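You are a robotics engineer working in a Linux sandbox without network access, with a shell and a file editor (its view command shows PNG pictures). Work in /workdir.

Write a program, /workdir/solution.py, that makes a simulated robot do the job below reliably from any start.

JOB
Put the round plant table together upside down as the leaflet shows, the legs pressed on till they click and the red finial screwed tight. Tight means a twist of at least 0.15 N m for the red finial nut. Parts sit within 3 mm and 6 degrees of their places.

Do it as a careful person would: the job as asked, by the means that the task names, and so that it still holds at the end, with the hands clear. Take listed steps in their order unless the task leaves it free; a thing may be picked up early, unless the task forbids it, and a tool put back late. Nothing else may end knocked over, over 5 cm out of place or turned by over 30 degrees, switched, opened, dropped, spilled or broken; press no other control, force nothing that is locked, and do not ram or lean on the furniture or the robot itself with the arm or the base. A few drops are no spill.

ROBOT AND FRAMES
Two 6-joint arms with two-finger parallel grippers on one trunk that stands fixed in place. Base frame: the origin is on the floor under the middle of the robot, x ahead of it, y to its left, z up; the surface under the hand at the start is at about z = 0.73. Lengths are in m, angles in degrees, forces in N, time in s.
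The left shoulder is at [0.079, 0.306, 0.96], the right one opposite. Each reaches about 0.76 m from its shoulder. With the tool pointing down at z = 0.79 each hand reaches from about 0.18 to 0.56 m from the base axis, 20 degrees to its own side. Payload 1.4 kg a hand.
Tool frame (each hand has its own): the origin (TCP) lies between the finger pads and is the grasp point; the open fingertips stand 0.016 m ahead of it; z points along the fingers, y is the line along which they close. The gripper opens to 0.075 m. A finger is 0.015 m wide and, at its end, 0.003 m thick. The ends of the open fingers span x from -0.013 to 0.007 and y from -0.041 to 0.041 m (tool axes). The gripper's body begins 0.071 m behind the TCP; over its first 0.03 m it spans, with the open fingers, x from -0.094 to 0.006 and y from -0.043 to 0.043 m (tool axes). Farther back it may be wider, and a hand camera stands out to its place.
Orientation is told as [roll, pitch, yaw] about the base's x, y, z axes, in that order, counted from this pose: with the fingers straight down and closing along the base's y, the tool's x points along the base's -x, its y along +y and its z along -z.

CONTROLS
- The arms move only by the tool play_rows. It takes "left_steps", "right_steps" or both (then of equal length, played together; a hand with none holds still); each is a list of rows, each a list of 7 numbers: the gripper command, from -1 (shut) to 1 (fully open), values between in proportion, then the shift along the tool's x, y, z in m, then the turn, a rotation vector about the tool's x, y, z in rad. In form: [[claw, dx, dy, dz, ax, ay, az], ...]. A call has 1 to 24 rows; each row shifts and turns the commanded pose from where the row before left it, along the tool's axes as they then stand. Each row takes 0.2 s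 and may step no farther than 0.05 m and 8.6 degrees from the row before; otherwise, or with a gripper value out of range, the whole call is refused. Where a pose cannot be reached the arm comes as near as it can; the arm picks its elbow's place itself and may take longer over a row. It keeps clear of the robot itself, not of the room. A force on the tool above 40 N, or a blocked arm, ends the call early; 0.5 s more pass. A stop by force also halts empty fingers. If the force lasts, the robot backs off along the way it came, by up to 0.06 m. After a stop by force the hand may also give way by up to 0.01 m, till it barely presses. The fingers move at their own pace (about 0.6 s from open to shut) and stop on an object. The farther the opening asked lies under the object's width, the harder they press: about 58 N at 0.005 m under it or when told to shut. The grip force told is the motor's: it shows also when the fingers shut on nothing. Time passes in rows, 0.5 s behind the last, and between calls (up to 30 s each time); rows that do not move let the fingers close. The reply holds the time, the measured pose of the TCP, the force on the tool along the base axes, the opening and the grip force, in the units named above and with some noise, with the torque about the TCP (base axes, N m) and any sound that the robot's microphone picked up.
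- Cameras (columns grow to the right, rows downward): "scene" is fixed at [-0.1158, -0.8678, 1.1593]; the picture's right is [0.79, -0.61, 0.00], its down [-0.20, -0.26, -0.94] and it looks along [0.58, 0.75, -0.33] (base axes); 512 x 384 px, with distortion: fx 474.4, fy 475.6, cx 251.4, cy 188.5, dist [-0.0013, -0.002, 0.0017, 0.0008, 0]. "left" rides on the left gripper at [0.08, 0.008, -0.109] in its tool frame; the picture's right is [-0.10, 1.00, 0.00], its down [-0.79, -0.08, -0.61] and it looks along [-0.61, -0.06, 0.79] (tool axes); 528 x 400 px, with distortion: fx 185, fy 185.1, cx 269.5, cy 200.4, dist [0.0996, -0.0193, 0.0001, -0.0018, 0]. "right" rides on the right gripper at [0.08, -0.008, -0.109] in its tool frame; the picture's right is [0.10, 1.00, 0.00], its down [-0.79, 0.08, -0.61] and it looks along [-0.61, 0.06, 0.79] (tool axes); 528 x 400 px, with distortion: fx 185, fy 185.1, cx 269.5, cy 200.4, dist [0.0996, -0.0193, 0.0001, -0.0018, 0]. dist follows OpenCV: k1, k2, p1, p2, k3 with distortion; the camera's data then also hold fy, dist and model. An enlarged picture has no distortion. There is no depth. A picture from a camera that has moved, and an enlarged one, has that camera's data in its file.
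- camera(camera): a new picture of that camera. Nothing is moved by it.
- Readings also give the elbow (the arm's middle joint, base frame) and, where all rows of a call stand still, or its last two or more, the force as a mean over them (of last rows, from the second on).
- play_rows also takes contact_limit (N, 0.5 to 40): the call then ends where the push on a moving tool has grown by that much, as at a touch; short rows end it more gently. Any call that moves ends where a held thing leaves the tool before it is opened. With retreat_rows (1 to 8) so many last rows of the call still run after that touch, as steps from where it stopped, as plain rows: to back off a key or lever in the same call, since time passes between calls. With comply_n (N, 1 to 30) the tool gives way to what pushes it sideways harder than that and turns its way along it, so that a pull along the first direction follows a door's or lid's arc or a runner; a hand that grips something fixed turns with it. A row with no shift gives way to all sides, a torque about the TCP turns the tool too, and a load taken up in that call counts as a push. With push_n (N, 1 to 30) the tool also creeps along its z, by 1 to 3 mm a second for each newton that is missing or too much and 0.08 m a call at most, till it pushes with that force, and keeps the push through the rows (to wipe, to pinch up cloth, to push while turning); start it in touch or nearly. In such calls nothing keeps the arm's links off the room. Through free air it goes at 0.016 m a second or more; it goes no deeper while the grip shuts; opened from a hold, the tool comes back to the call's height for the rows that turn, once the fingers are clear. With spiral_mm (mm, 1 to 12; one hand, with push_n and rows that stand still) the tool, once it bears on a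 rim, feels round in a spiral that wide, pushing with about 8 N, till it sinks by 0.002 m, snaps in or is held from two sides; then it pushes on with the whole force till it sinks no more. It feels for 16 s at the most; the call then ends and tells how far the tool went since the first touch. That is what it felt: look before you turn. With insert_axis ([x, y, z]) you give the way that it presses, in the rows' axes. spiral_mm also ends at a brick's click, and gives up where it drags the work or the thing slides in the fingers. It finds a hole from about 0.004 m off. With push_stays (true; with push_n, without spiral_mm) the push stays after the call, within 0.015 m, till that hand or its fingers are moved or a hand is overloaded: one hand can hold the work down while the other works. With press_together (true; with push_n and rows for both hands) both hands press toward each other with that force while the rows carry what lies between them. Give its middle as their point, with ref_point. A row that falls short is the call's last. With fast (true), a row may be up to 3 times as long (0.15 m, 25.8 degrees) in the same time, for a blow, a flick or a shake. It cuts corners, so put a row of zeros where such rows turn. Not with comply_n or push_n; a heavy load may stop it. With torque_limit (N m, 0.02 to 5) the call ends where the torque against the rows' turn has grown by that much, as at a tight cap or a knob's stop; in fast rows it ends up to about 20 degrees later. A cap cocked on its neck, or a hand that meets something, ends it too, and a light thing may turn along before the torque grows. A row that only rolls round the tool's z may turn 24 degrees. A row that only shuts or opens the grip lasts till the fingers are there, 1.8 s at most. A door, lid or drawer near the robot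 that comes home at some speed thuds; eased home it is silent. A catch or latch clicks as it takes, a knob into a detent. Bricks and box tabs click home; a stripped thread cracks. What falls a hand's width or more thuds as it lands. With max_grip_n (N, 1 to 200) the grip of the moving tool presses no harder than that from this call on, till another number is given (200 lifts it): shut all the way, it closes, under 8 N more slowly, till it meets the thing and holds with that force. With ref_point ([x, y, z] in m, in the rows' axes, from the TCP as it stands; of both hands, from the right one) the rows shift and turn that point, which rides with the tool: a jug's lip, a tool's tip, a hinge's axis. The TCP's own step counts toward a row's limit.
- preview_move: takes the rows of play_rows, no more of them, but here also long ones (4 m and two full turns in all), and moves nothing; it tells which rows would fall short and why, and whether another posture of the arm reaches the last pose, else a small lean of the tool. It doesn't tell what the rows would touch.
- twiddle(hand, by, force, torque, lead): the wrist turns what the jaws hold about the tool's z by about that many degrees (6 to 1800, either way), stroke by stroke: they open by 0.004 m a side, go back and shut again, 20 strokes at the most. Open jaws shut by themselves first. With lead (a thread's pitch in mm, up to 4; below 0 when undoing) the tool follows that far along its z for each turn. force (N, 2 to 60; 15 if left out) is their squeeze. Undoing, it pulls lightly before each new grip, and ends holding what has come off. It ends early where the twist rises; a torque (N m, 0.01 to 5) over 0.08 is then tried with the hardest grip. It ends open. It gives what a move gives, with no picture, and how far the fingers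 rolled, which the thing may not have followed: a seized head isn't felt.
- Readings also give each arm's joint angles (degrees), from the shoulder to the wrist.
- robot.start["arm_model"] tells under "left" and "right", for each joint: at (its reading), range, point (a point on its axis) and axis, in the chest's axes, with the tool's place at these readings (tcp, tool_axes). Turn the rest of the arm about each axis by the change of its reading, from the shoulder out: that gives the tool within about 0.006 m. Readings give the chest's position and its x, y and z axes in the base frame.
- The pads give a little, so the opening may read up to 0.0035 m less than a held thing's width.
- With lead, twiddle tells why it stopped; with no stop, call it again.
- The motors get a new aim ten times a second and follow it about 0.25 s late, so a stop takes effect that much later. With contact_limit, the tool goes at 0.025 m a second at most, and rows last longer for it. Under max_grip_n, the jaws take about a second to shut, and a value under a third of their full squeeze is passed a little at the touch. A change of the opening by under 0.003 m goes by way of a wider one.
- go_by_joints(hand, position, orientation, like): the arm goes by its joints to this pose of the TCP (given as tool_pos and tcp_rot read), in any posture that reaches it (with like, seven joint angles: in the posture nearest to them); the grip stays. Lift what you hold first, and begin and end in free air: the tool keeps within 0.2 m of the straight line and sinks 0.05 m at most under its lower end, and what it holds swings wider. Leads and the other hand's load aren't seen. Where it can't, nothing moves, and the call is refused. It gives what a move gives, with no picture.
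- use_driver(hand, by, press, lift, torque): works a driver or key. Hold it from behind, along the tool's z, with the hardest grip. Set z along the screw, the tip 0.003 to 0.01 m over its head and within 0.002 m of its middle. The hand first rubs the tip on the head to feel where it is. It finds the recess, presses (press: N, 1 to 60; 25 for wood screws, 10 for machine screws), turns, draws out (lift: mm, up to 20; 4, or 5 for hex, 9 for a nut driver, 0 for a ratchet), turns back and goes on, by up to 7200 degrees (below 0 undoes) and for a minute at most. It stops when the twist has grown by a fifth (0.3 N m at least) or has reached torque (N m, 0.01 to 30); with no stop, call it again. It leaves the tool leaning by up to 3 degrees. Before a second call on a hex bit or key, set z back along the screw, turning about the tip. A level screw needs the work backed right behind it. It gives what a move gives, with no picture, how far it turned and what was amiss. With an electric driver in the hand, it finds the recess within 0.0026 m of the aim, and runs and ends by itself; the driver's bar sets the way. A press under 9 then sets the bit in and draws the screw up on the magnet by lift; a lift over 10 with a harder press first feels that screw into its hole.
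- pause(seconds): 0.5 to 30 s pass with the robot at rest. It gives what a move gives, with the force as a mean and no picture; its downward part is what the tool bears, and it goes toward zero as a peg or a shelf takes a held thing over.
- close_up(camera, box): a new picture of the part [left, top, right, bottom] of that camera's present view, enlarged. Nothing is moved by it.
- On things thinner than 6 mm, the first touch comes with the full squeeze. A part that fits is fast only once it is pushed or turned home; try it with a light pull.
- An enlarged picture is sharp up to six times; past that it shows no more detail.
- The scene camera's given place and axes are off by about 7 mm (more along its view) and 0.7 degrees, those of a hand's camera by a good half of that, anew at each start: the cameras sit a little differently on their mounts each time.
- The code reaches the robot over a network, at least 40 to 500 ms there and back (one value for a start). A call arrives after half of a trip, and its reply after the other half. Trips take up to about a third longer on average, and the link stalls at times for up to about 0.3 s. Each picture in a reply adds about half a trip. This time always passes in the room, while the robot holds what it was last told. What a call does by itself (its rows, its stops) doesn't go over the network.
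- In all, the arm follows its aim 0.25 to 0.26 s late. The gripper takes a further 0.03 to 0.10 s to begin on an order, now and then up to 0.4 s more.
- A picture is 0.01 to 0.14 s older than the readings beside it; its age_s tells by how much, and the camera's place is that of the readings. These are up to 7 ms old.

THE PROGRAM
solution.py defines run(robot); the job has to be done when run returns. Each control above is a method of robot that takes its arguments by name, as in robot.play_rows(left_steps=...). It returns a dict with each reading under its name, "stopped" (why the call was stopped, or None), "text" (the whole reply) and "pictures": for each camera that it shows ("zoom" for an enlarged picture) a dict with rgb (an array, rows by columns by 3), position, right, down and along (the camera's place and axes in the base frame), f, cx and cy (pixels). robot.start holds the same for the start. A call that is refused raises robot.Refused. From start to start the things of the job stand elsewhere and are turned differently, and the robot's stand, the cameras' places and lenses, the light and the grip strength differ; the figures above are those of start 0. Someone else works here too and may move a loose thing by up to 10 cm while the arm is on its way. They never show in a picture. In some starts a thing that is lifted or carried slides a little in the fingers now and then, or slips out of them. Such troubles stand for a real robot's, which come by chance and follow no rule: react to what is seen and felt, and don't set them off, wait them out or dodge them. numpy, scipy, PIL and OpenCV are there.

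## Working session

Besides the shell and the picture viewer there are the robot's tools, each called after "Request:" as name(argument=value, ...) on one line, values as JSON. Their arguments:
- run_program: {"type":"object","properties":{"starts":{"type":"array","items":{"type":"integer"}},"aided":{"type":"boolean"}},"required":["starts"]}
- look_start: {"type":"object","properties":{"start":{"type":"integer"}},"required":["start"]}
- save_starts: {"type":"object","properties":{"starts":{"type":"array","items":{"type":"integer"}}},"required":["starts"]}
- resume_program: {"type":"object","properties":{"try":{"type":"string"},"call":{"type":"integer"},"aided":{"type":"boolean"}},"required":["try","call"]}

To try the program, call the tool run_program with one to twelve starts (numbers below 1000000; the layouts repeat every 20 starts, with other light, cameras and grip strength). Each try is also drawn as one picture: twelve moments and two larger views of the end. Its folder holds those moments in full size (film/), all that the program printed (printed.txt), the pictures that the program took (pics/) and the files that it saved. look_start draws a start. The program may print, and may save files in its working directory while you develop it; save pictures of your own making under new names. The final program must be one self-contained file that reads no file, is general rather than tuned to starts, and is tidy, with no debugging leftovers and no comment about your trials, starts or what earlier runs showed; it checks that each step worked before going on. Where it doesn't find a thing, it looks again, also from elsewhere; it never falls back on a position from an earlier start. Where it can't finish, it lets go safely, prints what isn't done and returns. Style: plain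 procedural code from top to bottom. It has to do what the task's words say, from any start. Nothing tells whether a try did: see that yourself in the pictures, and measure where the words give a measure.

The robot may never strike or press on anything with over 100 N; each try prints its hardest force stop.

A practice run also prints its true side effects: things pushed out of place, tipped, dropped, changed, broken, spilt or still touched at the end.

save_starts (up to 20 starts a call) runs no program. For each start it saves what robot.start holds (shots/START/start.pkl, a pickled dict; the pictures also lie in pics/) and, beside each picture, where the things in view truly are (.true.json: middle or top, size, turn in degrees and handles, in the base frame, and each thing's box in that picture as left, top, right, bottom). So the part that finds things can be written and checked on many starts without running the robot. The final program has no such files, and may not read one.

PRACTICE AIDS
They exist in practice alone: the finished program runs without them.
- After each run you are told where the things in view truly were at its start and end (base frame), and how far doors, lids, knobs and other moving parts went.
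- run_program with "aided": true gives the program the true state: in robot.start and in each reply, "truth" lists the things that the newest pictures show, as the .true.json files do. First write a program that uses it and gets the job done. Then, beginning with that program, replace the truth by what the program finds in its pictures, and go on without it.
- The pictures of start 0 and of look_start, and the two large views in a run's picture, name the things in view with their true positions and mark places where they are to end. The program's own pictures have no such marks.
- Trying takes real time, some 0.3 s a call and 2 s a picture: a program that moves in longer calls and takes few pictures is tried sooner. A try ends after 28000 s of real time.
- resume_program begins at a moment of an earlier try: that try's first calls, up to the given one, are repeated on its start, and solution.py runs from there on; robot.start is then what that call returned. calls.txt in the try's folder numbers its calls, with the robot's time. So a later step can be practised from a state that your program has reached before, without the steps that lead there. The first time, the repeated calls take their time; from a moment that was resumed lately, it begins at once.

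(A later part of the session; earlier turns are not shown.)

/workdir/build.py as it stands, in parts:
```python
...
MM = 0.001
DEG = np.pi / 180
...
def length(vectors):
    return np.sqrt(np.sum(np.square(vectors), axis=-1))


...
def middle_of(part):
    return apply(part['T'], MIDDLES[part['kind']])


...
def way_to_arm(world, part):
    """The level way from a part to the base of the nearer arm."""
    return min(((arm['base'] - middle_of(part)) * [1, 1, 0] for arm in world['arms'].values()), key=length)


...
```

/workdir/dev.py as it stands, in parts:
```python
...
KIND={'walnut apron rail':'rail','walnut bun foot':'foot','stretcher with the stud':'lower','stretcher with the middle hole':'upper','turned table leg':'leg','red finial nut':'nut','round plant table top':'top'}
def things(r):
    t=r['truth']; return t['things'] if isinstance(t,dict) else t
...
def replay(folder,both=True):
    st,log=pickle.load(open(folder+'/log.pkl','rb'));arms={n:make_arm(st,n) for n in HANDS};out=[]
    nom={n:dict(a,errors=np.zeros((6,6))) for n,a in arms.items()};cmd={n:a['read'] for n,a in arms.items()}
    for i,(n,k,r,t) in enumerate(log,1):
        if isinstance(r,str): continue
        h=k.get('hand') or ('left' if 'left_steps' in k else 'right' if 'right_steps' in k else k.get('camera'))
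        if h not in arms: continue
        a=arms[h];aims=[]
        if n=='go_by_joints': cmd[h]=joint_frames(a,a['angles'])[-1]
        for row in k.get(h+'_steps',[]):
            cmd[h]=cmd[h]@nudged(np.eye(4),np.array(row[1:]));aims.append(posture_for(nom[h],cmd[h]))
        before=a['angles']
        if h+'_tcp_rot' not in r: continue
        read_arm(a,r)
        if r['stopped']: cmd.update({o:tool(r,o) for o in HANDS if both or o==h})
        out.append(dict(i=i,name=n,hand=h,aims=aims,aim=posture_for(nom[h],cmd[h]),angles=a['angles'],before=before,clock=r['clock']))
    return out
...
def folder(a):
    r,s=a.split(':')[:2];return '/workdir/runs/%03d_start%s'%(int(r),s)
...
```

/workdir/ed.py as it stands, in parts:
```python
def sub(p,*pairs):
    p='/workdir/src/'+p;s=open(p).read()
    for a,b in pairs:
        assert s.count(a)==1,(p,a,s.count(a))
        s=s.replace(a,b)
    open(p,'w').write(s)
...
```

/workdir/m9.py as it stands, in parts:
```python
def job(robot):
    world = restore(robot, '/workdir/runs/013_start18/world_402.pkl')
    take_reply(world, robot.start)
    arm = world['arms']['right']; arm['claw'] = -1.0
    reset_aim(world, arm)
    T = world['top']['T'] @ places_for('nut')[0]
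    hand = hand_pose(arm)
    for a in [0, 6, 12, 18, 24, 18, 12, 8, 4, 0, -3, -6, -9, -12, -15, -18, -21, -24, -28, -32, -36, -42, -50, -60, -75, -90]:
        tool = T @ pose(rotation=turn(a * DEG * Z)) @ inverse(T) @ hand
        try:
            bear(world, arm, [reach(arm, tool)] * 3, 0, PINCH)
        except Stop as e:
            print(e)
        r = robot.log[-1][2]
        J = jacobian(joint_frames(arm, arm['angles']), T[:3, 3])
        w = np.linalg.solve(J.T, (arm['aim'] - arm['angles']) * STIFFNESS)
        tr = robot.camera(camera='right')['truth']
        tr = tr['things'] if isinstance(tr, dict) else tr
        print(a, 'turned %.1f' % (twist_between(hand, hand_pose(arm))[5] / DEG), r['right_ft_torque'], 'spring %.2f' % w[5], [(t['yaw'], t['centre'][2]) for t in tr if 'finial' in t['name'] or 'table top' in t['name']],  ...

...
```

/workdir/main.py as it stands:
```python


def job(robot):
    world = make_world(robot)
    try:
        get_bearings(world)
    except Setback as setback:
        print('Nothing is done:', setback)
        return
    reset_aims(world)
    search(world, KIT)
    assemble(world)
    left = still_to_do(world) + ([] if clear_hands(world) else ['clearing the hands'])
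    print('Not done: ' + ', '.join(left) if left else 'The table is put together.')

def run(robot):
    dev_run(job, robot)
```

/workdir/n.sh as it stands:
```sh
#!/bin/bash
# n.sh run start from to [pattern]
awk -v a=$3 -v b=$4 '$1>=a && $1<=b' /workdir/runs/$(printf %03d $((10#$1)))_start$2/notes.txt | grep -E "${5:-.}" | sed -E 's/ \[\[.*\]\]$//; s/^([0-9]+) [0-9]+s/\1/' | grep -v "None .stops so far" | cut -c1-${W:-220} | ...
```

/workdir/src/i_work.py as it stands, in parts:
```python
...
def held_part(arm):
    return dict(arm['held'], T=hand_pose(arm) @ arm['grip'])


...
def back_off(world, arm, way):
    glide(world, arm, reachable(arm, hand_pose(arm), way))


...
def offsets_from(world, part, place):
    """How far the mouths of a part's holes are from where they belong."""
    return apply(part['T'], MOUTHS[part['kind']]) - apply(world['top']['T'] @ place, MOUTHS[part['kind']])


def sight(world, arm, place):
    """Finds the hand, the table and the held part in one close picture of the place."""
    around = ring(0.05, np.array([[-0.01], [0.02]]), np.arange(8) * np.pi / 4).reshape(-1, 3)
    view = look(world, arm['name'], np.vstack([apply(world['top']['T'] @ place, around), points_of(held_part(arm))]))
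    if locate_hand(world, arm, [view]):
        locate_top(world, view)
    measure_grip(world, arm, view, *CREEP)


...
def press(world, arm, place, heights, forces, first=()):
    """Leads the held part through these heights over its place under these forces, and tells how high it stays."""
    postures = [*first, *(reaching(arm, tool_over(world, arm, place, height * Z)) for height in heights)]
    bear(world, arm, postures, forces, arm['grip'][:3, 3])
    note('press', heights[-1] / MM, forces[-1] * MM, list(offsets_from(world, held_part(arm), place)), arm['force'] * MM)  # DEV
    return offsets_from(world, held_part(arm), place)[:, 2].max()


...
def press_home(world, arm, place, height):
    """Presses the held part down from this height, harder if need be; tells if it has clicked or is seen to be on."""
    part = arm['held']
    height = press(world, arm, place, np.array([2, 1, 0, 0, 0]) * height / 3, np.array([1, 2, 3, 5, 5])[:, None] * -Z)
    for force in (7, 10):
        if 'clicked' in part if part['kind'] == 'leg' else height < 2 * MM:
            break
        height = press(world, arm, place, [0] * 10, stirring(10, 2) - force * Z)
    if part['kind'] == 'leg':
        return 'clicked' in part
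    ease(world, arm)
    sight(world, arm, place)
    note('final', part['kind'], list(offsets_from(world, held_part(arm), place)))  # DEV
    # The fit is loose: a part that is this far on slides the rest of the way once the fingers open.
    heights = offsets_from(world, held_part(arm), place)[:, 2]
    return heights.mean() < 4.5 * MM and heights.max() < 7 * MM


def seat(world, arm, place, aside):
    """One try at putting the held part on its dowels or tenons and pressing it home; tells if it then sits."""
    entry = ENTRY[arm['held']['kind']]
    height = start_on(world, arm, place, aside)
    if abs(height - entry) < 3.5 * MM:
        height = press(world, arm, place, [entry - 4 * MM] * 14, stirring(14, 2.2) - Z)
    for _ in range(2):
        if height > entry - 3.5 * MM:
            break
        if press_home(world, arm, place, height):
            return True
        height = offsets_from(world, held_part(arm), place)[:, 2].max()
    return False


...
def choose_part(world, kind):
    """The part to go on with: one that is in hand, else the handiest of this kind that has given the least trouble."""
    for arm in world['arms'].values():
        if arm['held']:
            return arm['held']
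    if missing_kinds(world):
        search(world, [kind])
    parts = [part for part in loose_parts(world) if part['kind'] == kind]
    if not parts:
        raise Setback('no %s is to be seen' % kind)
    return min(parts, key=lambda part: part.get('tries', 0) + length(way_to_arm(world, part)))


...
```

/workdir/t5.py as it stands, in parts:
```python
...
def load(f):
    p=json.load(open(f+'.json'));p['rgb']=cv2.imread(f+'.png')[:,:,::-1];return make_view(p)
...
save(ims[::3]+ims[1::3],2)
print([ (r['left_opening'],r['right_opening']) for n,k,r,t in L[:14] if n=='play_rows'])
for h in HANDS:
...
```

```bash
cd /workdir; for s in 230 212; do a=$(grep SETBACK runs/032_start$s/notes.txt | head -1 | cut -d' ' -f1); W=200 H=42 ./n.sh 032 $s $((a-12)) $((a+35)) "=====|plan|SETBACK|examine|closed|grip|confirm|press|final|forget"; echo; done
```

```text
62 press 4 (-0.0 -0.0 -1.0) [(2.9 0.5 9.8) (3.0 0.5 10.3)] (-2.8 -1.0 4.0)
63 press 6 (0.0 0.0 -1.0) [(8.8 -1.7 4.8) (9.5 -1.7 3.8)] (0.7 -0.7 0.5)
64 press 0 (-0.0 -0.0 -5.0) [(8.6 -1.3 1.6) (9.0 -1.3 0.7)] (0.9 -1.4 5.3)
66 grip [0.1 0.0 -0.2|-0.03 0.37 -0.01] 0.886 [1.03] 71.8 12.3
66 final rail [(9.4 -0.6 2.6) (9.8 -0.6 2.4)]
70 confirm rail [(-1.9 -0.2 -14.4) (-1.5 -0.2 -14.4)] 0.236 0.576 0.989
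70 examine rail <466.2 -86.2 755.0 yaw 90.7 tilt 0.0> -> rail <475.9 -86.0 753.9 yaw 90.0 tilt 0.3> True 0.925 37 0.932 0 1 0 [-0.0117 -0.0117 -0.0133 1.29 1.28 0.668 0.671 0.504 0.645 1.29 1.28 0.671
73 confirm rail [(-0.0 -0.2 -4.6) (0.3 -0.2 -4.4)] 0.213 0.649 0.977
73 examine rail <466.3 -86.0 755.0 yaw 90.7 tilt 0.0> -> rail <476.9 -85.5 753.6 yaw 89.8 tilt 0.2> True 0.921 49.7 0.938 0 0.989 0 [0.226 0.226 0.369 1.29 1.29 0.827 0.819 1.29 1.29 1.12 1.28 0.708 0
73 ===== rail <428.4 -300.9 737.5 yaw 100.3 tilt 0.2>
74 examine rail <428.4 -300.9 737.5 yaw 100.3 tilt 0.2> -> rail <429.9 -301.0 734.9 yaw 100.3 tilt 0.8> True 0.909 91.8 0.954 0 1 0 [1.28 0.454]
74 SETBACK no grip leads the rail to its place
74 ===== rail <574.1 -499.5 734.1 yaw 152.2 tilt 12.0>
77 examine rail <574.1 -499.5 734.1 yaw 152.2 tilt 12.0> -> rail <574.3 -499.1 735.3 yaw 152.3 tilt 13.0> True 0.923 113 0.906 0 1 0 [1.22 0.53]
77 SETBACK no grip leads the rail to its place
77 ===== rail <608.8 -369.1 729.6 yaw 84.8 tilt 0.8>
78 examine rail <608.8 -369.1 729.6 yaw 84.8 tilt 0.8> -> rail <608.0 -366.7 731.6 yaw 84.3 tilt 1.6> True 0.921 162 0.841 0 1 0 [1.24 0.516]
78 SETBACK no grip leads the rail to its place
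78 ===== rail <429.9 -301.0 734.9 yaw 100.3 tilt 0.8>
81 examine rail <429.9 -301.0 734.9 yaw 100.3 tilt 0.8> -> rail <428.3 -300.9 737.1 yaw 100.5 tilt 0.4> True 0.919 83.6 0.973 0 1 0 [1.29 0.499]
81 SETBACK no grip leads the rail to its place
81 ===== rail <476.9 -85.5 753.6 yaw 89.8 tilt 0.2>
81 plan rail 2 2
84 examine rail <476.9 -85.5 753.6 yaw 89.8 tilt 0.2> -> rail <476.1 -85.0 753.2 yaw 90.0 tilt 0.5> True 0.923 72 0.938 0 1 0 [1.28 0.438]
91 closed 12.3 59.1 [2.2 -1.4 0.3|0.84 0.07 -0.49]
93 grip [-0.7 -0.1 -2.5|0.11 1.10 -0.13] 0.901 [0.976] 90.1 12.3
93 grip purchase 148 False
93 plan rail 1 1
97 grip [-0.2 0.0 0.4|0.32 -0.11 0.12] 0.909 [1.01] 90.9 12.3
99 press 4 (-0.0 -0.0 -1.0) [(-0.1 -0.3 1.1) (-0.1 -0.3 1.2)] (0.0 -0.2 1.9)
100 press 0 (-0.0 -0.0 -5.0) [(-0.4 -0.6 -1.6) (-0.3 -0.6 -1.6)] (0.0 -1.2 5.6)
102 grip [-0.0 0.0 0.1|0.03 -0.09 0.06] 0.906 [1.03] 80.7 12.3
102 final rail [(0.1 0.5 -1.2) (0.1 0.5 -0.9)]
106 confirm rail [(0.1 0.1 -0.5) (0.2 0.1 -0.6)] 0.919 0.922 0.989
106 ===== rail <608.0 -366.7 731.6 yaw 84.3 tilt 1.6>
106 plan rail 2.68 2
109 examine rail <608.0 -366.7 731.6 yaw 84.3 tilt 1.6> -> rail <607.8 -368.5 727.7 yaw 84.6 tilt 0.2> True 0.924 127 0.922 0 1 0 [1.27 0.537]

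58 press 0 (-0.0 -0.0 -5.0) [(-9.6 -3.1 -2.6) (-9.6 -3.0 -1.9)] (2.4 0.0 6.7)
60 grip [-0.2 0.4 1.7|-0.12 0.87 -0.26] 0.873 [0.908 0.906 0.896 0.93] 58.5 12
60 final rail [(-11.6 -1.2 -2.3) (-11.3 -1.2 -0.8)]
64 confirm rail [(0.5 0.2 -8.2) (0.8 0.2 -8.3)] 0.585 0.679 0.955
64 examine rail <565.5 -89.2 755.0 yaw -90.0 tilt 0.0> -> rail <554.4 -90.7 753.5 yaw 90.1 tilt 0.5> True 0.925 55.5 0.754 0 1 0 [0.0653 0.0653 0.28 1.22 1.23 0.651 0.71 0.512 0.531 1.22 1.23 0.71 0.7
67 confirm rail [(-0.2 -0.1 1.6) (-0.1 -0.1 1.7)] 0.313 0.303 0.983
67 examine rail <565.6 -89.0 755.0 yaw -90.1 tilt 0.0> -> rail <555.2 -91.8 753.4 yaw 90.1 tilt 0.1> True 0.91 68.2 0.656 0 1 0 [0.0698 0.0698 0.107 1.2 1.2 0.12 0.113 1.2 1.2 0.121 0.261 0.584 1.2 1.
67 ===== rail <490.1 -319.4 738.1 yaw 66.1 tilt 0.2>
70 examine rail <490.1 -319.4 738.1 yaw 66.1 tilt 0.2> -> rail <490.7 -319.8 737.5 yaw 66.3 tilt 0.2> True 0.922 83.9 0.908 0 1 0 [1.29 0.521]
70 SETBACK no grip leads the rail to its place
70 ===== rail <524.9 -465.0 737.9 yaw -0.2 tilt 0.3>
71 examine rail <524.9 -465.0 737.9 yaw -0.2 tilt 0.3> -> rail <525.5 -466.4 737.3 yaw 0.1 tilt 0.7> True 0.924 59.1 0.891 0 1 0 [1.29 0.57]
71 SETBACK no grip leads the rail to its place
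71 ===== rail <724.0 -380.9 729.4 yaw 36.7 tilt 1.6>
74 examine rail <724.0 -380.9 729.4 yaw 36.7 tilt 1.6> -> rail <724.6 -380.8 728.3 yaw 36.3 tilt 0.9> True 0.924 124 0.878 0 1 0 [1.26 0.599]
74 SETBACK no grip leads the rail to its place
74 ===== rail <490.7 -319.8 737.5 yaw 66.3 tilt 0.2>
77 examine rail <490.7 -319.8 737.5 yaw 66.3 tilt 0.2> -> rail <490.4 -319.4 737.2 yaw 66.3 tilt 0.6> True 0.923 78.4 0.95 0 1 0 [1.29 0.584]
77 SETBACK no grip leads the rail to its place
77 ===== rail <525.5 -466.4 737.3 yaw 0.1 tilt 0.7>
78 examine rail <525.5 -466.4 737.3 yaw 0.1 tilt 0.7> -> rail <524.8 -464.9 738.7 yaw -0.0 tilt 0.6> True 0.922 91.3 0.91 0 1 0 [1.29 0.553]
78 SETBACK no grip leads the rail to its place
78 ===== rail <555.2 -91.8 753.4 yaw 90.1 tilt 0.1>
78 plan rail 2.32 2
82 examine rail <555.2 -91.8 753.4 yaw 90.1 tilt 0.1> -> rail <554.5 -89.5 752.9 yaw 90.0 tilt 0.8> True 0.924 86.8 0.629 0 1 0 [1.19 0.423]
87 closed 12.2 58.3 [0.2 -0.4 -0.3|0.43 -0.38 -0.35]
89 grip [0.2 0.1 -1.3|-0.40 0.28 0.09] 0.894 [0.923] 89.4 12.2
89 grip purchase 148 False
89 plan rail 1.22 1
93 grip [0.0 0.0 0.0|0.07 -0.00 -0.03] 0.904 [0.947] 100 12.2
98 press 4 (-0.0 -0.0 -1.0) [(0.6 0.4 8.0) (0.5 0.4 8.3)] (-7.6 -1.9 1.7)
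99 press 6 (0.0 0.0 -1.0) [(-0.3 0.5 4.4) (0.1 0.5 4.7)] (2.9 0.4 0.5)
100 press 0 (-0.0 -0.0 -5.0) [(-0.7 0.0 -2.8) (-0.7 0.0 -2.5)] (2.7 1.9 4.6)
102 grip [-0.1 -0.0 0.1|0.23 -0.09 -0.03] 0.843 [0.83 0.829 0.828 0.444 0.324 0.51] 84.3 12
102 final rail [(0.2 2.3 3.5) (0.1 2.3 4.0)]
```

```bash
cd /workdir; a=$(grep SETBACK runs/032_start238/notes.txt | head -1 | cut -d' ' -f1); W=200 H=42 ./n.sh 032 238 $((a-14)) $((a+10))
```

```text
284 locate right [0.4 0.1 0.2|0.10 -0.05 0.00] 0.888 642 0.24
284 top [-0.0 0.0 0.0|0.00 0.00 -0.05] [-1.1 0.4 9.0|0.00 0.00 0.49] 0.878 482 1
284 confirm upper [(-0.0 -0.4 1.3) (0.3 -0.0 0.6)] 0.884 0.888 0.898
284 ===== nut <443.5 90.1 738.7 yaw -0.2 tilt 0.7>
284 plan nut 2.22 2
286 locate right [-0.1 -0.4 0.5|0.04 0.01 0.01] 0.892 257 0.285
287 locate right [-0.1 -0.2 -0.3|-0.03 -0.10 0.07] 0.909 136 0.128
287 examine nut <443.5 90.1 738.7 yaw -0.2 tilt 0.7> -> nut <443.4 89.6 738.6 yaw 0.0 tilt 0.4> True 0.925 46.3 0.966 0 1 0 [1.29 0.735]
288   home 0 (-0.2 1.2 2.5) 1.06
289   home 1 (1.8 1.9 0.3) 1.67
290   home 2 (-1.0 -1.2 -1.1) 1.17
291   home 3 (-1.0 -1.5 -4.7) 2.03
292   home 0 (-1.3 1.7 4.8) 2.8
293 TEXT play_rows stopped in row 1 (right hand): the force on the tool passed its limit at 40 N (the readings are from after the stop); the commanded pose is now the measured one [stopped in row 1 (r
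295 SETBACK the right arm was stopped in row 1 (right hand): the force on the tool passed its limit at 40 N (the readings are from after the stop); the commanded pose is now the measured one
295 ===== nut <443.4 89.6 738.6 yaw -0.2 tilt 0.4>
295 plan nut 2.42 5
297 locate right [0.3 -0.9 0.4|0.19 -0.16 0.04] 0.888 274 0.292
298 locate right [0.0 0.1 0.1|-0.04 -0.03 0.04] 0.919 79 0.0964
298 examine nut <443.4 89.6 738.6 yaw -0.2 tilt 0.4> -> nut <443.2 89.6 738.9 yaw -0.2 tilt 0.1> True 0.926 47.2 0.967 0 1 0 [1.26 0.679]
299   home 0 (-2.9 4.1 4.0) 2.35
300   home 1 (0.9 1.2 1.5) 1.09
301   home 2 (0.0 1.4 2.1) 0.859
302   home 0 (-1.2 -1.2 -0.1) 0.685
303 closed 23.8 53.8 [-1.1 -1.6 -0.3|-0.40 0.14 0.15]
305 grip [0.6 -0.1 -0.3|-1.51 -3.24 -0.69] 0.918 [1.07] 36.7 23.8
305 grip purchase 106 False
305 plan nut 1.16 1
```

```bash
cd /workdir; export OMP_NUM_THREADS=1; grep "^284 .*plan" runs/032_start238/notes.txt; python3 - <<'E'
from dev import *
f=folder('032:238');st,log=pickle.load(open(f+'/log.pkl','rb'))
for c in range(285,296):
    n,k,r,t=log[c-1]
    if 'right_wrist_force' in r: print(c,n,r['right_tool_pos'],r['right_tcp_rot'],r['right_wrist_force'],r['right_ft_torque'],r['right_joint angles'],r['right_opening'],np.round(np.array(k.get('right_steps',[[0]*7]))[-2:,1:].sum(0)*1000,1))
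for o in replay(f):
    if 287<o['i']<295: print(o['i'],(o['aim']-o['angles'])/DEG)
E
```

```text
284 455s plan nut 2.22 2 [[right 15 1.11] [right 14 1.11]]
285 play_rows [0.4236, 0.0874, 0.8243] [1.8, -17.7, 27.5] [-2.7, -2.6, 0.0] [0.04, 0.01, -0.04] [46.6, 59.9, 0.0, 49.6, 53.1, 94.0, 18.3] 0.0367 [ 11.  -13.3   8.4  62.8  38.1 -53.8]
288 play_rows [0.4305, 0.0943, 0.7857] [1.9, -17.2, 27.5] [-3.5, -2.7, 0.5] [-0.04, 0.03, -0.03] [46.5, 66.3, 0.0, 46.2, 50.6, 93.7, 18.1] 0.0367 [ 1.5  0.3 13.4 -1.7  3.4 -0.5]
289 play_rows [0.4319, 0.0956, 0.7835] [1.6, -17.5, 27.6] [4.7, 4.5, 1.0] [-0.02, 0.12, 0.0] [46.6, 66.7, 0.0, 45.8, 50.3, 94.1, 18.1] 0.0367 [ 2.8 -4.3  3.1 28.8  5.3 -0.2]
290 play_rows [0.4296, 0.0916, 0.7819] [1.3, -16.5, 27.6] [-0.1, -1.1, 0.0] [0.04, 0.0, -0.03] [46.5, 66.8, 0.0, 45.9, 51.2, 94.1, 18.1] 0.0367 [ 4.3 -0.2 -2.8  3.  19.  -1.9]
291 play_rows [0.4293, 0.092, 0.7785] [1.3, -16.8, 27.6] [4.6, 4.4, -0.1] [-0.05, 0.06, -0.03] [46.5, 66.8, 0.0, 46.7, 50.1, 94.2, 18.1] 0.0367 [ -5.2   2.2  -0.2  -8.8 -20.7   2.2]
292 play_rows [0.4353, 0.097, 0.7669] [1.9, -17.5, 27.7] [-3.5, -3.0, 0.2] [-0.05, 0.0, 0.0] [46.3, 69.0, 0.0, 45.1, 48.7, 93.7, 17.7] 0.0367 [-0.1  0.2  4.2 -4.8 -0.7 -0.1]
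293 play_rows [0.4358, 0.0965, 0.7623] [1.9, -17.8, 27.6] [0.5, 0.6, 1.4] [0.01, -0.01, 0.02] [46.3, 69.0, 0.0, 46.1, 47.4, 93.8, 17.8] 0.0367 [ 7.4 -4.5  5.2  9.9 12.4  3.3]
294 go_by_joints [0.4356, 0.0966, 0.7621] [1.9, -17.8, 27.6] [0.1, 0.0, 0.8] [-0.03, 0.02, 0.01] [46.3, 69.1, 0.0, 46.1, 47.4, 93.8, 17.8] 0.0367 [0 0 0 0 0 0]
295 go_by_joints [0.4355, 0.0967, 0.7622] [1.9, -17.8, 27.7] [-1.4, -0.6, 0.6] [-0.01, -0.03, -0.01] [46.3, 69.1, 0.0, 46.1, 47.4, 93.8, 17.8] 0.0367 [0 0 0 0 0 0]
288 [-0.17  0.75 -0.09 -0.88  0.58 -0.47]
289 [-0.18  0.67  0.35 -0.2  -0.54 -0.33]
290 [ 0.03  0.42  0.17  0.28 -0.42 -0.25]
291 [-0.03  0.34 -0.73  0.16 -0.22 -0.24]
292 [-0.26  1.5  -1.18 -0.19  0.69 -0.34]
293 [ 0.   -0.04  0.09 -0.08 -0.01  0.01]
294 [-0.47  0.26 -0.34 -0.12  0.1  -0.04]
```

```bash
cd /workdir; grep -o "TEXT.*passed its limit at [0-9]* N" runs/0[123]*/notes.txt | sed -E 's/notes.txt:TEXT.*at//' | tr '\n' ';'; ls runs | wc -l; grep -c "" runs/032_start238/calls.txt; sed -n 293p runs/032_start238/calls.txt
```

```text
runs/022_start74/ 40 N;runs/023_start83/ 40 N;runs/027_start133/ 45 N;runs/027_start133/ 40 N;runs/032_start238/ 40 N;128
527
293 472.4 s play_rows
```

```bash
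cd /workdir; python3 - <<'E'
import glob,re,numpy as np
L=[]
for f in sorted(glob.glob('runs/02[2-9]*/notes.txt')+glob.glob('runs/03*/notes.txt')):
    for l in open(f):
        m=re.match(r'(\d+) \S+ final (rail|lower|upper|foot) (.*)',l)
        if m:
            v=np.array(re.findall(r'-?\d+\.\d',m[3]),float).reshape(-1,3);L.append((np.hypot(v[:,0],v[:,1]).max(),v[:,2].mean(),m[2],f[5:-10],m[1]))
L.sort(reverse=True);print(len(L))
for l in L[:14]: print('%.1f %.1f'%l[:2],*l[2:])
P=[]
for f in sorted(glob.glob('runs/02[2-9]*/notes.txt')+glob.glob('runs/03*/notes.txt')):
    for l in open(f):
        m=re.match(r'(\d+) \S+ press (\S+) \(.*?\) \[(.*)\]',l)
        if m:
            v=np.array(re.findall(r'-?\d+\.\d',m[3]),float).reshape(-1,3);P.append((np.hypot(v[:,0],v[:,1]).max(),v[:,2].mean(),m[2],f[5:-10],m[1]))
P.sort(reverse=True);print(len(P))
for l in P[:24]: print('%.1f %.1f'%l[:2],*l[2:])
E
W=200 ./n.sh 032 212 48 60; W=200 ./n.sh 032 230 54 63
```

```text
741
18.3 3.6 upper 023_start83 392
17.8 2.9 upper 023_start83 397
14.5 20.8 upper 023_start89 312
12.6 -1.4 upper 023_start89 307
11.7 3.5 upper 023_start89 383
11.7 -1.5 rail 032_start212 60
11.0 -1.3 upper 023_start89 378
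10.4 -1.4 upper 023_start89 365
10.1 0.2 rail 022_start73 158
10.0 0.3 rail 023_start80 167
9.9 -0.3 rail 023_start80 164
9.8 2.5 rail 032_start230 66
9.6 -1.2 upper 023_start89 405
9.1 0.2 upper 023_start89 408
2547
16.4 2.4 0 023_start83 395
15.8 3.4 0 023_start83 393
15.8 3.1 0 023_start83 394
13.7 25.6 15 023_start89 325
12.2 4.2 12 032_start234 246
12.1 18.3 10 032_start236 156
11.4 15.9 12 027_start121 268
10.7 0.1 6 032_start212 57
10.6 28.8 10 023_start86 268
10.5 29.4 10 023_start86 281
10.1 22.8 15 027_start133 650
10.1 -2.2 0 032_start212 58
9.7 23.0 15 027_start133 640
9.7 15.1 12 030_start200 157
9.7 1.3 -0 023_start89 308
9.7 4.3 6 032_start230 63
9.6 12.2 6 023_start87 127
9.5 9.0 6 030_start203 123
9.4 12.1 4 023_start87 126
9.4 29.4 10 023_start86 294
9.3 6.4 6 027_start134 75
9.3 12.0 6 022_start74 368
9.2 8.8 4 022_start65 218
9.2 -0.1 0 023_start80 165
48 locate right [-0.6 -1.0 -1.4|-0.05 0.14 -0.05] 0.889 474 0.28
48 top [0.0 -0.0 0.0|0.00 -0.00 0.00] [0.1 0.0 9.0|0.00 -0.00 0.00] 0.871 241 1
48 grip [-0.3 0.1 0.7|0.31 -0.13 -0.13] 0.919 [0.979] 109 12
48   home 0 (-3.4 -1.5 0.5) 5.79
49   home 1 (5.5 1.7 6.8) 5.15
50   home 2 (-2.5 -0.9 -4.8) 2.14
51   home 3 (-2.8 -1.3 -4.4) 2.42
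52   home 4 (-1.5 -0.6 -1.3) 1.87
53   home 5 (3.1 0.8 4.6) 2.57
54   home 6 (-1.7 -0.9 -1.8) 1.96
55   home 7 (-0.3 -0.8 1.2) 1.87
56 press 4 (-0.0 -0.0 -1.0) [(-0.4 -0.6 8.5) (-0.5 -0.6 8.6)] (6.2 0.3 6.5)
57 press 6 (0.0 0.0 -1.0) [(-8.9 -5.7 -0.6) (-9.0 -5.7 0.8)] (2.7 0.9 0.6)
58 press 0 (-0.0 -0.0 -5.0) [(-9.6 -3.1 -2.6) (-9.6 -3.0 -1.9)] (2.4 0.0 6.7)
60 locate right [-0.1 1.5 1.7|0.05 -0.11 0.08] 0.886 525 0.247
60 top [0.1 -0.0 0.0|0.00 -0.00 -0.05] [0.1 0.0 9.0|0.00 -0.00 -0.04] 0.865 258 1
60 grip [-0.2 0.4 1.7|-0.12 0.87 -0.26] 0.873 [0.908 0.906 0.896 0.93] 58.5 12
60 final rail [(-11.6 -1.2 -2.3) (-11.3 -1.2 -0.8)]
54 press 6 (0.0 0.0 -1.0) [(2.1 2.1 9.4) (1.9 2.1 10.0)] (-1.4 0.1 4.4)
55   home 0 (-0.6 1.3 -0.6) 0.384
56 locate right [0.7 -0.9 -0.4|-0.07 -0.07 -0.04] 0.903 161 0.19
56 top [0.0 0.0 0.0|0.00 -0.00 0.01] [0.2 -0.1 9.0|0.00 -0.00 -0.06] 0.89 89 1
56 grip [0.0 -0.0 -0.0|0.00 0.11 0.04] 0.891 [1.02] 74 12.3
56   home 0 (-2.3 1.5 2.5) 5.39
57   home 1 (-0.9 -1.3 0.4) 2.35
58   home 2 (1.4 0.2 0.8) 1.45
59   home 3 (-1.0 -0.4 0.6) 1.8
60   home 4 (-0.4 -0.5 0.6) 1.14
61   home 5 (-0.1 -0.3 -0.6) 0.557
62 press 4 (-0.0 -0.0 -1.0) [(2.9 0.5 9.8) (3.0 0.5 10.3)] (-2.8 -1.0 4.0)
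63 press 6 (0.0 0.0 -1.0) [(8.8 -1.7 4.8) (9.5 -1.7 3.8)] (0.7 -0.7 0.5)
```

```bash
cd /workdir; export OMP_NUM_THREADS=1; cat > /tmp/e.py <<'E'
from ed import *
sub('i_work.py',('''def sight(world, arm, place):''','''def heights_over(world, arm, place):
    """How high the held part's holes are over their places; inf for one that has slid off beside its dowel."""
    offsets = offsets_from(world, held_part(arm), place)
    return np.where(length(offsets[:, :2]) < 7 * MM, offsets[:, 2], np.inf)


def sight(world, arm, place):'''),
('''arm['force'] * MM)  # DEV
    return offsets_from(world, held_part(arm), place)[:, 2].max()''','''arm['force'] * MM)  # DEV
    return heights_over(world, arm, place).max()'''),
('''    heights = offsets_from(world, held_part(arm), place)[:, 2]
    return heights.mean()''','''    heights = heights_over(world, arm, place)
    return heights.mean()'''),
('''            return True
        height = offsets_from(world, held_part(arm), place)[:, 2].max()
    return False''','''            return True
        height = heights_over(world, arm, place).max()
    back_off(world, arm, (entry + 4 * MM - offsets_from(world, held_part(arm), place)[:, 2].min()) * Z)
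    return False'''),
('''    """The part to go on with: one that is in hand, else the handiest of this kind that has given the least trouble."""
''','''    """The part to go on with: one in hand or in the way on the table's top, else the handiest and least tried."""
    def burden(part):
        on_top = length((middle_of(part) - world['top']['T'][:3, 3])[:2]) < 0.1
        return part.get('tries', 0) + length(way_to_arm(world, part)) - 3 * on_top

'''),
('''    return min(parts, key=lambda part: part.get('tries', 0) + length(way_to_arm(world, part)))''','''    return min(parts, key=burden)'''))
E
PYTHONPATH=/workdir python3 /tmp/e.py; a=$(grep "SETBACK the nut" runs/032_start212/notes.txt | head -1 | cut -d' ' -f1); W=260 H=42 ./n.sh 032 212 $((a-30)) $((a+45)) "=====|plan|SETBACK|examine|closed|grip|confirm|press|final|forget|find|search"; python3 - <<'E'
from dev import *
st,log=pickle.load(open(folder('032:212')+'/log.pkl','rb'));last=None
for c,(n,k,r,t) in enumerate(log,1):
    if not isinstance(r,str) and 'truth' in r and n in('camera','close_up'):
        o=[(t['centre'],t.get('tilt')) for t in things(r) if KIND.get(t['name'])=='nut']
        if o and o!=last: print(c,o);last=o
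E
```

```text
336 examine upper <397.3 -380.3 746.7 yaw 85.0 tilt 0.5> -> upper <396.9 -380.1 746.8 yaw 85.2 tilt 0.7> True 0.916 162 0.95 0 1 2 [1.78 1.25]
341 closed 23.1 58.3 [0.3 -0.0 0.2|-0.75 0.89 -0.48]
343 grip [0.5 0.0 0.6|-1.23 1.16 -1.17] 0.882 [1.12] 131 23.1
343 grip purchase 122 False
343 plan upper 1.13 1
348 grip [0.0 -0.0 0.1|-0.20 -0.61 0.58] 0.897 [1.36] 139 23
354 press 15 (-0.0 -0.0 -1.0) [(-0.4 -0.6 4.1) (-0.4 -0.6 3.4)] (2.3 1.3 0.6)
355 press 0 (-0.0 -0.0 -5.0) [(-1.5 0.0 -4.0) (-1.3 0.2 -4.3)] (0.1 0.3 8.0)
357 grip [-0.1 0.0 -0.2|0.06 -0.02 0.05] 0.903 [1.13] 122 23
357 final upper [(-0.1 -0.3 0.4) (0.1 -0.0 1.3)]
361 confirm upper [(0.2 -0.1 -0.4) (0.2 -0.1 -0.3)] 0.893 0.894 0.951
361 ===== nut <488.4 367.4 732.5 yaw 0.1 tilt 0.8>
361 plan nut 2.69 2
365 forget nut <488.4 367.4 732.5 yaw 0.1 tilt 0.8> True
365 SETBACK the nut is not seen where it was
368 find nut <539.9 378.1 729.7 yaw -0.2 tilt 0.7> True 0.92 47.8 0.671 0 1 0
369 examine nut <539.9 378.1 729.7 yaw -0.2 tilt 0.7> -> nut <539.4 378.3 730.0 yaw -0.0 tilt 0.2> True 0.925 66.6 0.964 0 1 0 [1.27 0.715]
369 search []
369 ===== nut <539.4 378.3 730.0 yaw -0.0 tilt 0.2>
369 plan nut 2.9 2
373 examine nut <539.4 378.3 730.0 yaw -0.0 tilt 0.2> -> nut <539.3 378.1 730.9 yaw 0.0 tilt 0.3> True 0.926 64.8 0.953 0 1 0 [1.27 0.784]
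376 closed 23.7 58.5 [-0.4 0.2 -0.4|0.19 0.24 -0.16]
378 grip [0.2 0.0 -0.5|-0.27 -1.49 0.20] 0.902 [1.1] 43.3 23.7
378 grip purchase 104 False
381 grip [0.2 -0.1 0.3|-0.00 1.74 0.00] 0.922 [1.15] 43.3 23.7
388 examine nut <410.3 103.9 738.4 yaw -98.2 tilt 0.6> -> nut <412.2 103.3 738.7 yaw -98.0 tilt 0.2> True 0.926 55.5 0.966 0 1 0 [1.29 0.739]
388 SETBACK no grip leads the nut to its place
388 ===== nut <412.2 103.3 738.7 yaw -98.0 tilt 0.2>
388 plan nut 2.42 4
393 examine nut <412.2 103.3 738.7 yaw -98.0 tilt 0.2> -> nut <411.7 104.2 738.5 yaw -98.0 tilt 0.3> True 0.926 47.2 0.965 0 1 0 [1.29 0.747]
400 closed 23.7 58.4 [0.2 -1.3 -0.6|0.30 -0.11 -0.24]
402 grip [0.3 0.1 0.6|-0.25 0.55 0.07] 0.924 [1.21] 34.2 23.7
402 grip purchase 101 False
402 plan nut 1.09 1
406 grip [0.0 -0.0 0.0|0.07 -0.21 -0.02] 0.925 [1.29] 36.1 23.7
1 [([0.486, 0.365, 0.739], 0)]
365 [([0.539, 0.377, 0.739], 0)]
378 [([0.54, 0.377, 0.776], 0)]
380 [([0.409, 0.106, 0.776], 2)]
388 [([0.411, 0.102, 0.748], 0)]
402 [([0.413, 0.103, 0.789], 0)]
404 [([0.506, -0.088, 0.959], 1)]
406 [([0.503, -0.09, 0.925], 1)]
419 [([0.503, -0.091, 0.917], 0)]
557 [([0.505, -0.09, 0.911], 0)]
641 [([0.505, -0.091, 0.911], 0)]
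```

```bash
cd /workdir; export OMP_NUM_THREADS=1; cat > /tmp/e.py <<'E'
from ed import *
sub('i_work.py',('''    back_off(world, arm, (entry + 4 * MM - offsets_from(world, held_part(arm), place)[:, 2].min()) * Z)''','''    back_off(world, arm, max(entry + 4 * MM - offsets_from(world, held_part(arm), place)[:, 2].min(), 0) * Z)'''))
E
PYTHONPATH=/workdir python3 /tmp/e.py; python3 final.py /tmp/final.py; python3 lint.py /tmp/final.py; awk 'length>120' /tmp/final.py | wc -l; ./mk.sh main.py
```

```text
unused globals: ['TENON_SPAN', 'finger']
duplicates: set()
2411 lines; over 120: 0 max 120
note( 0; keep( 0; DEV 0; pickle 0; truth 0; open( 0; unused globals: ['TENON_SPAN', 'finger']
duplicates: set()
0
```

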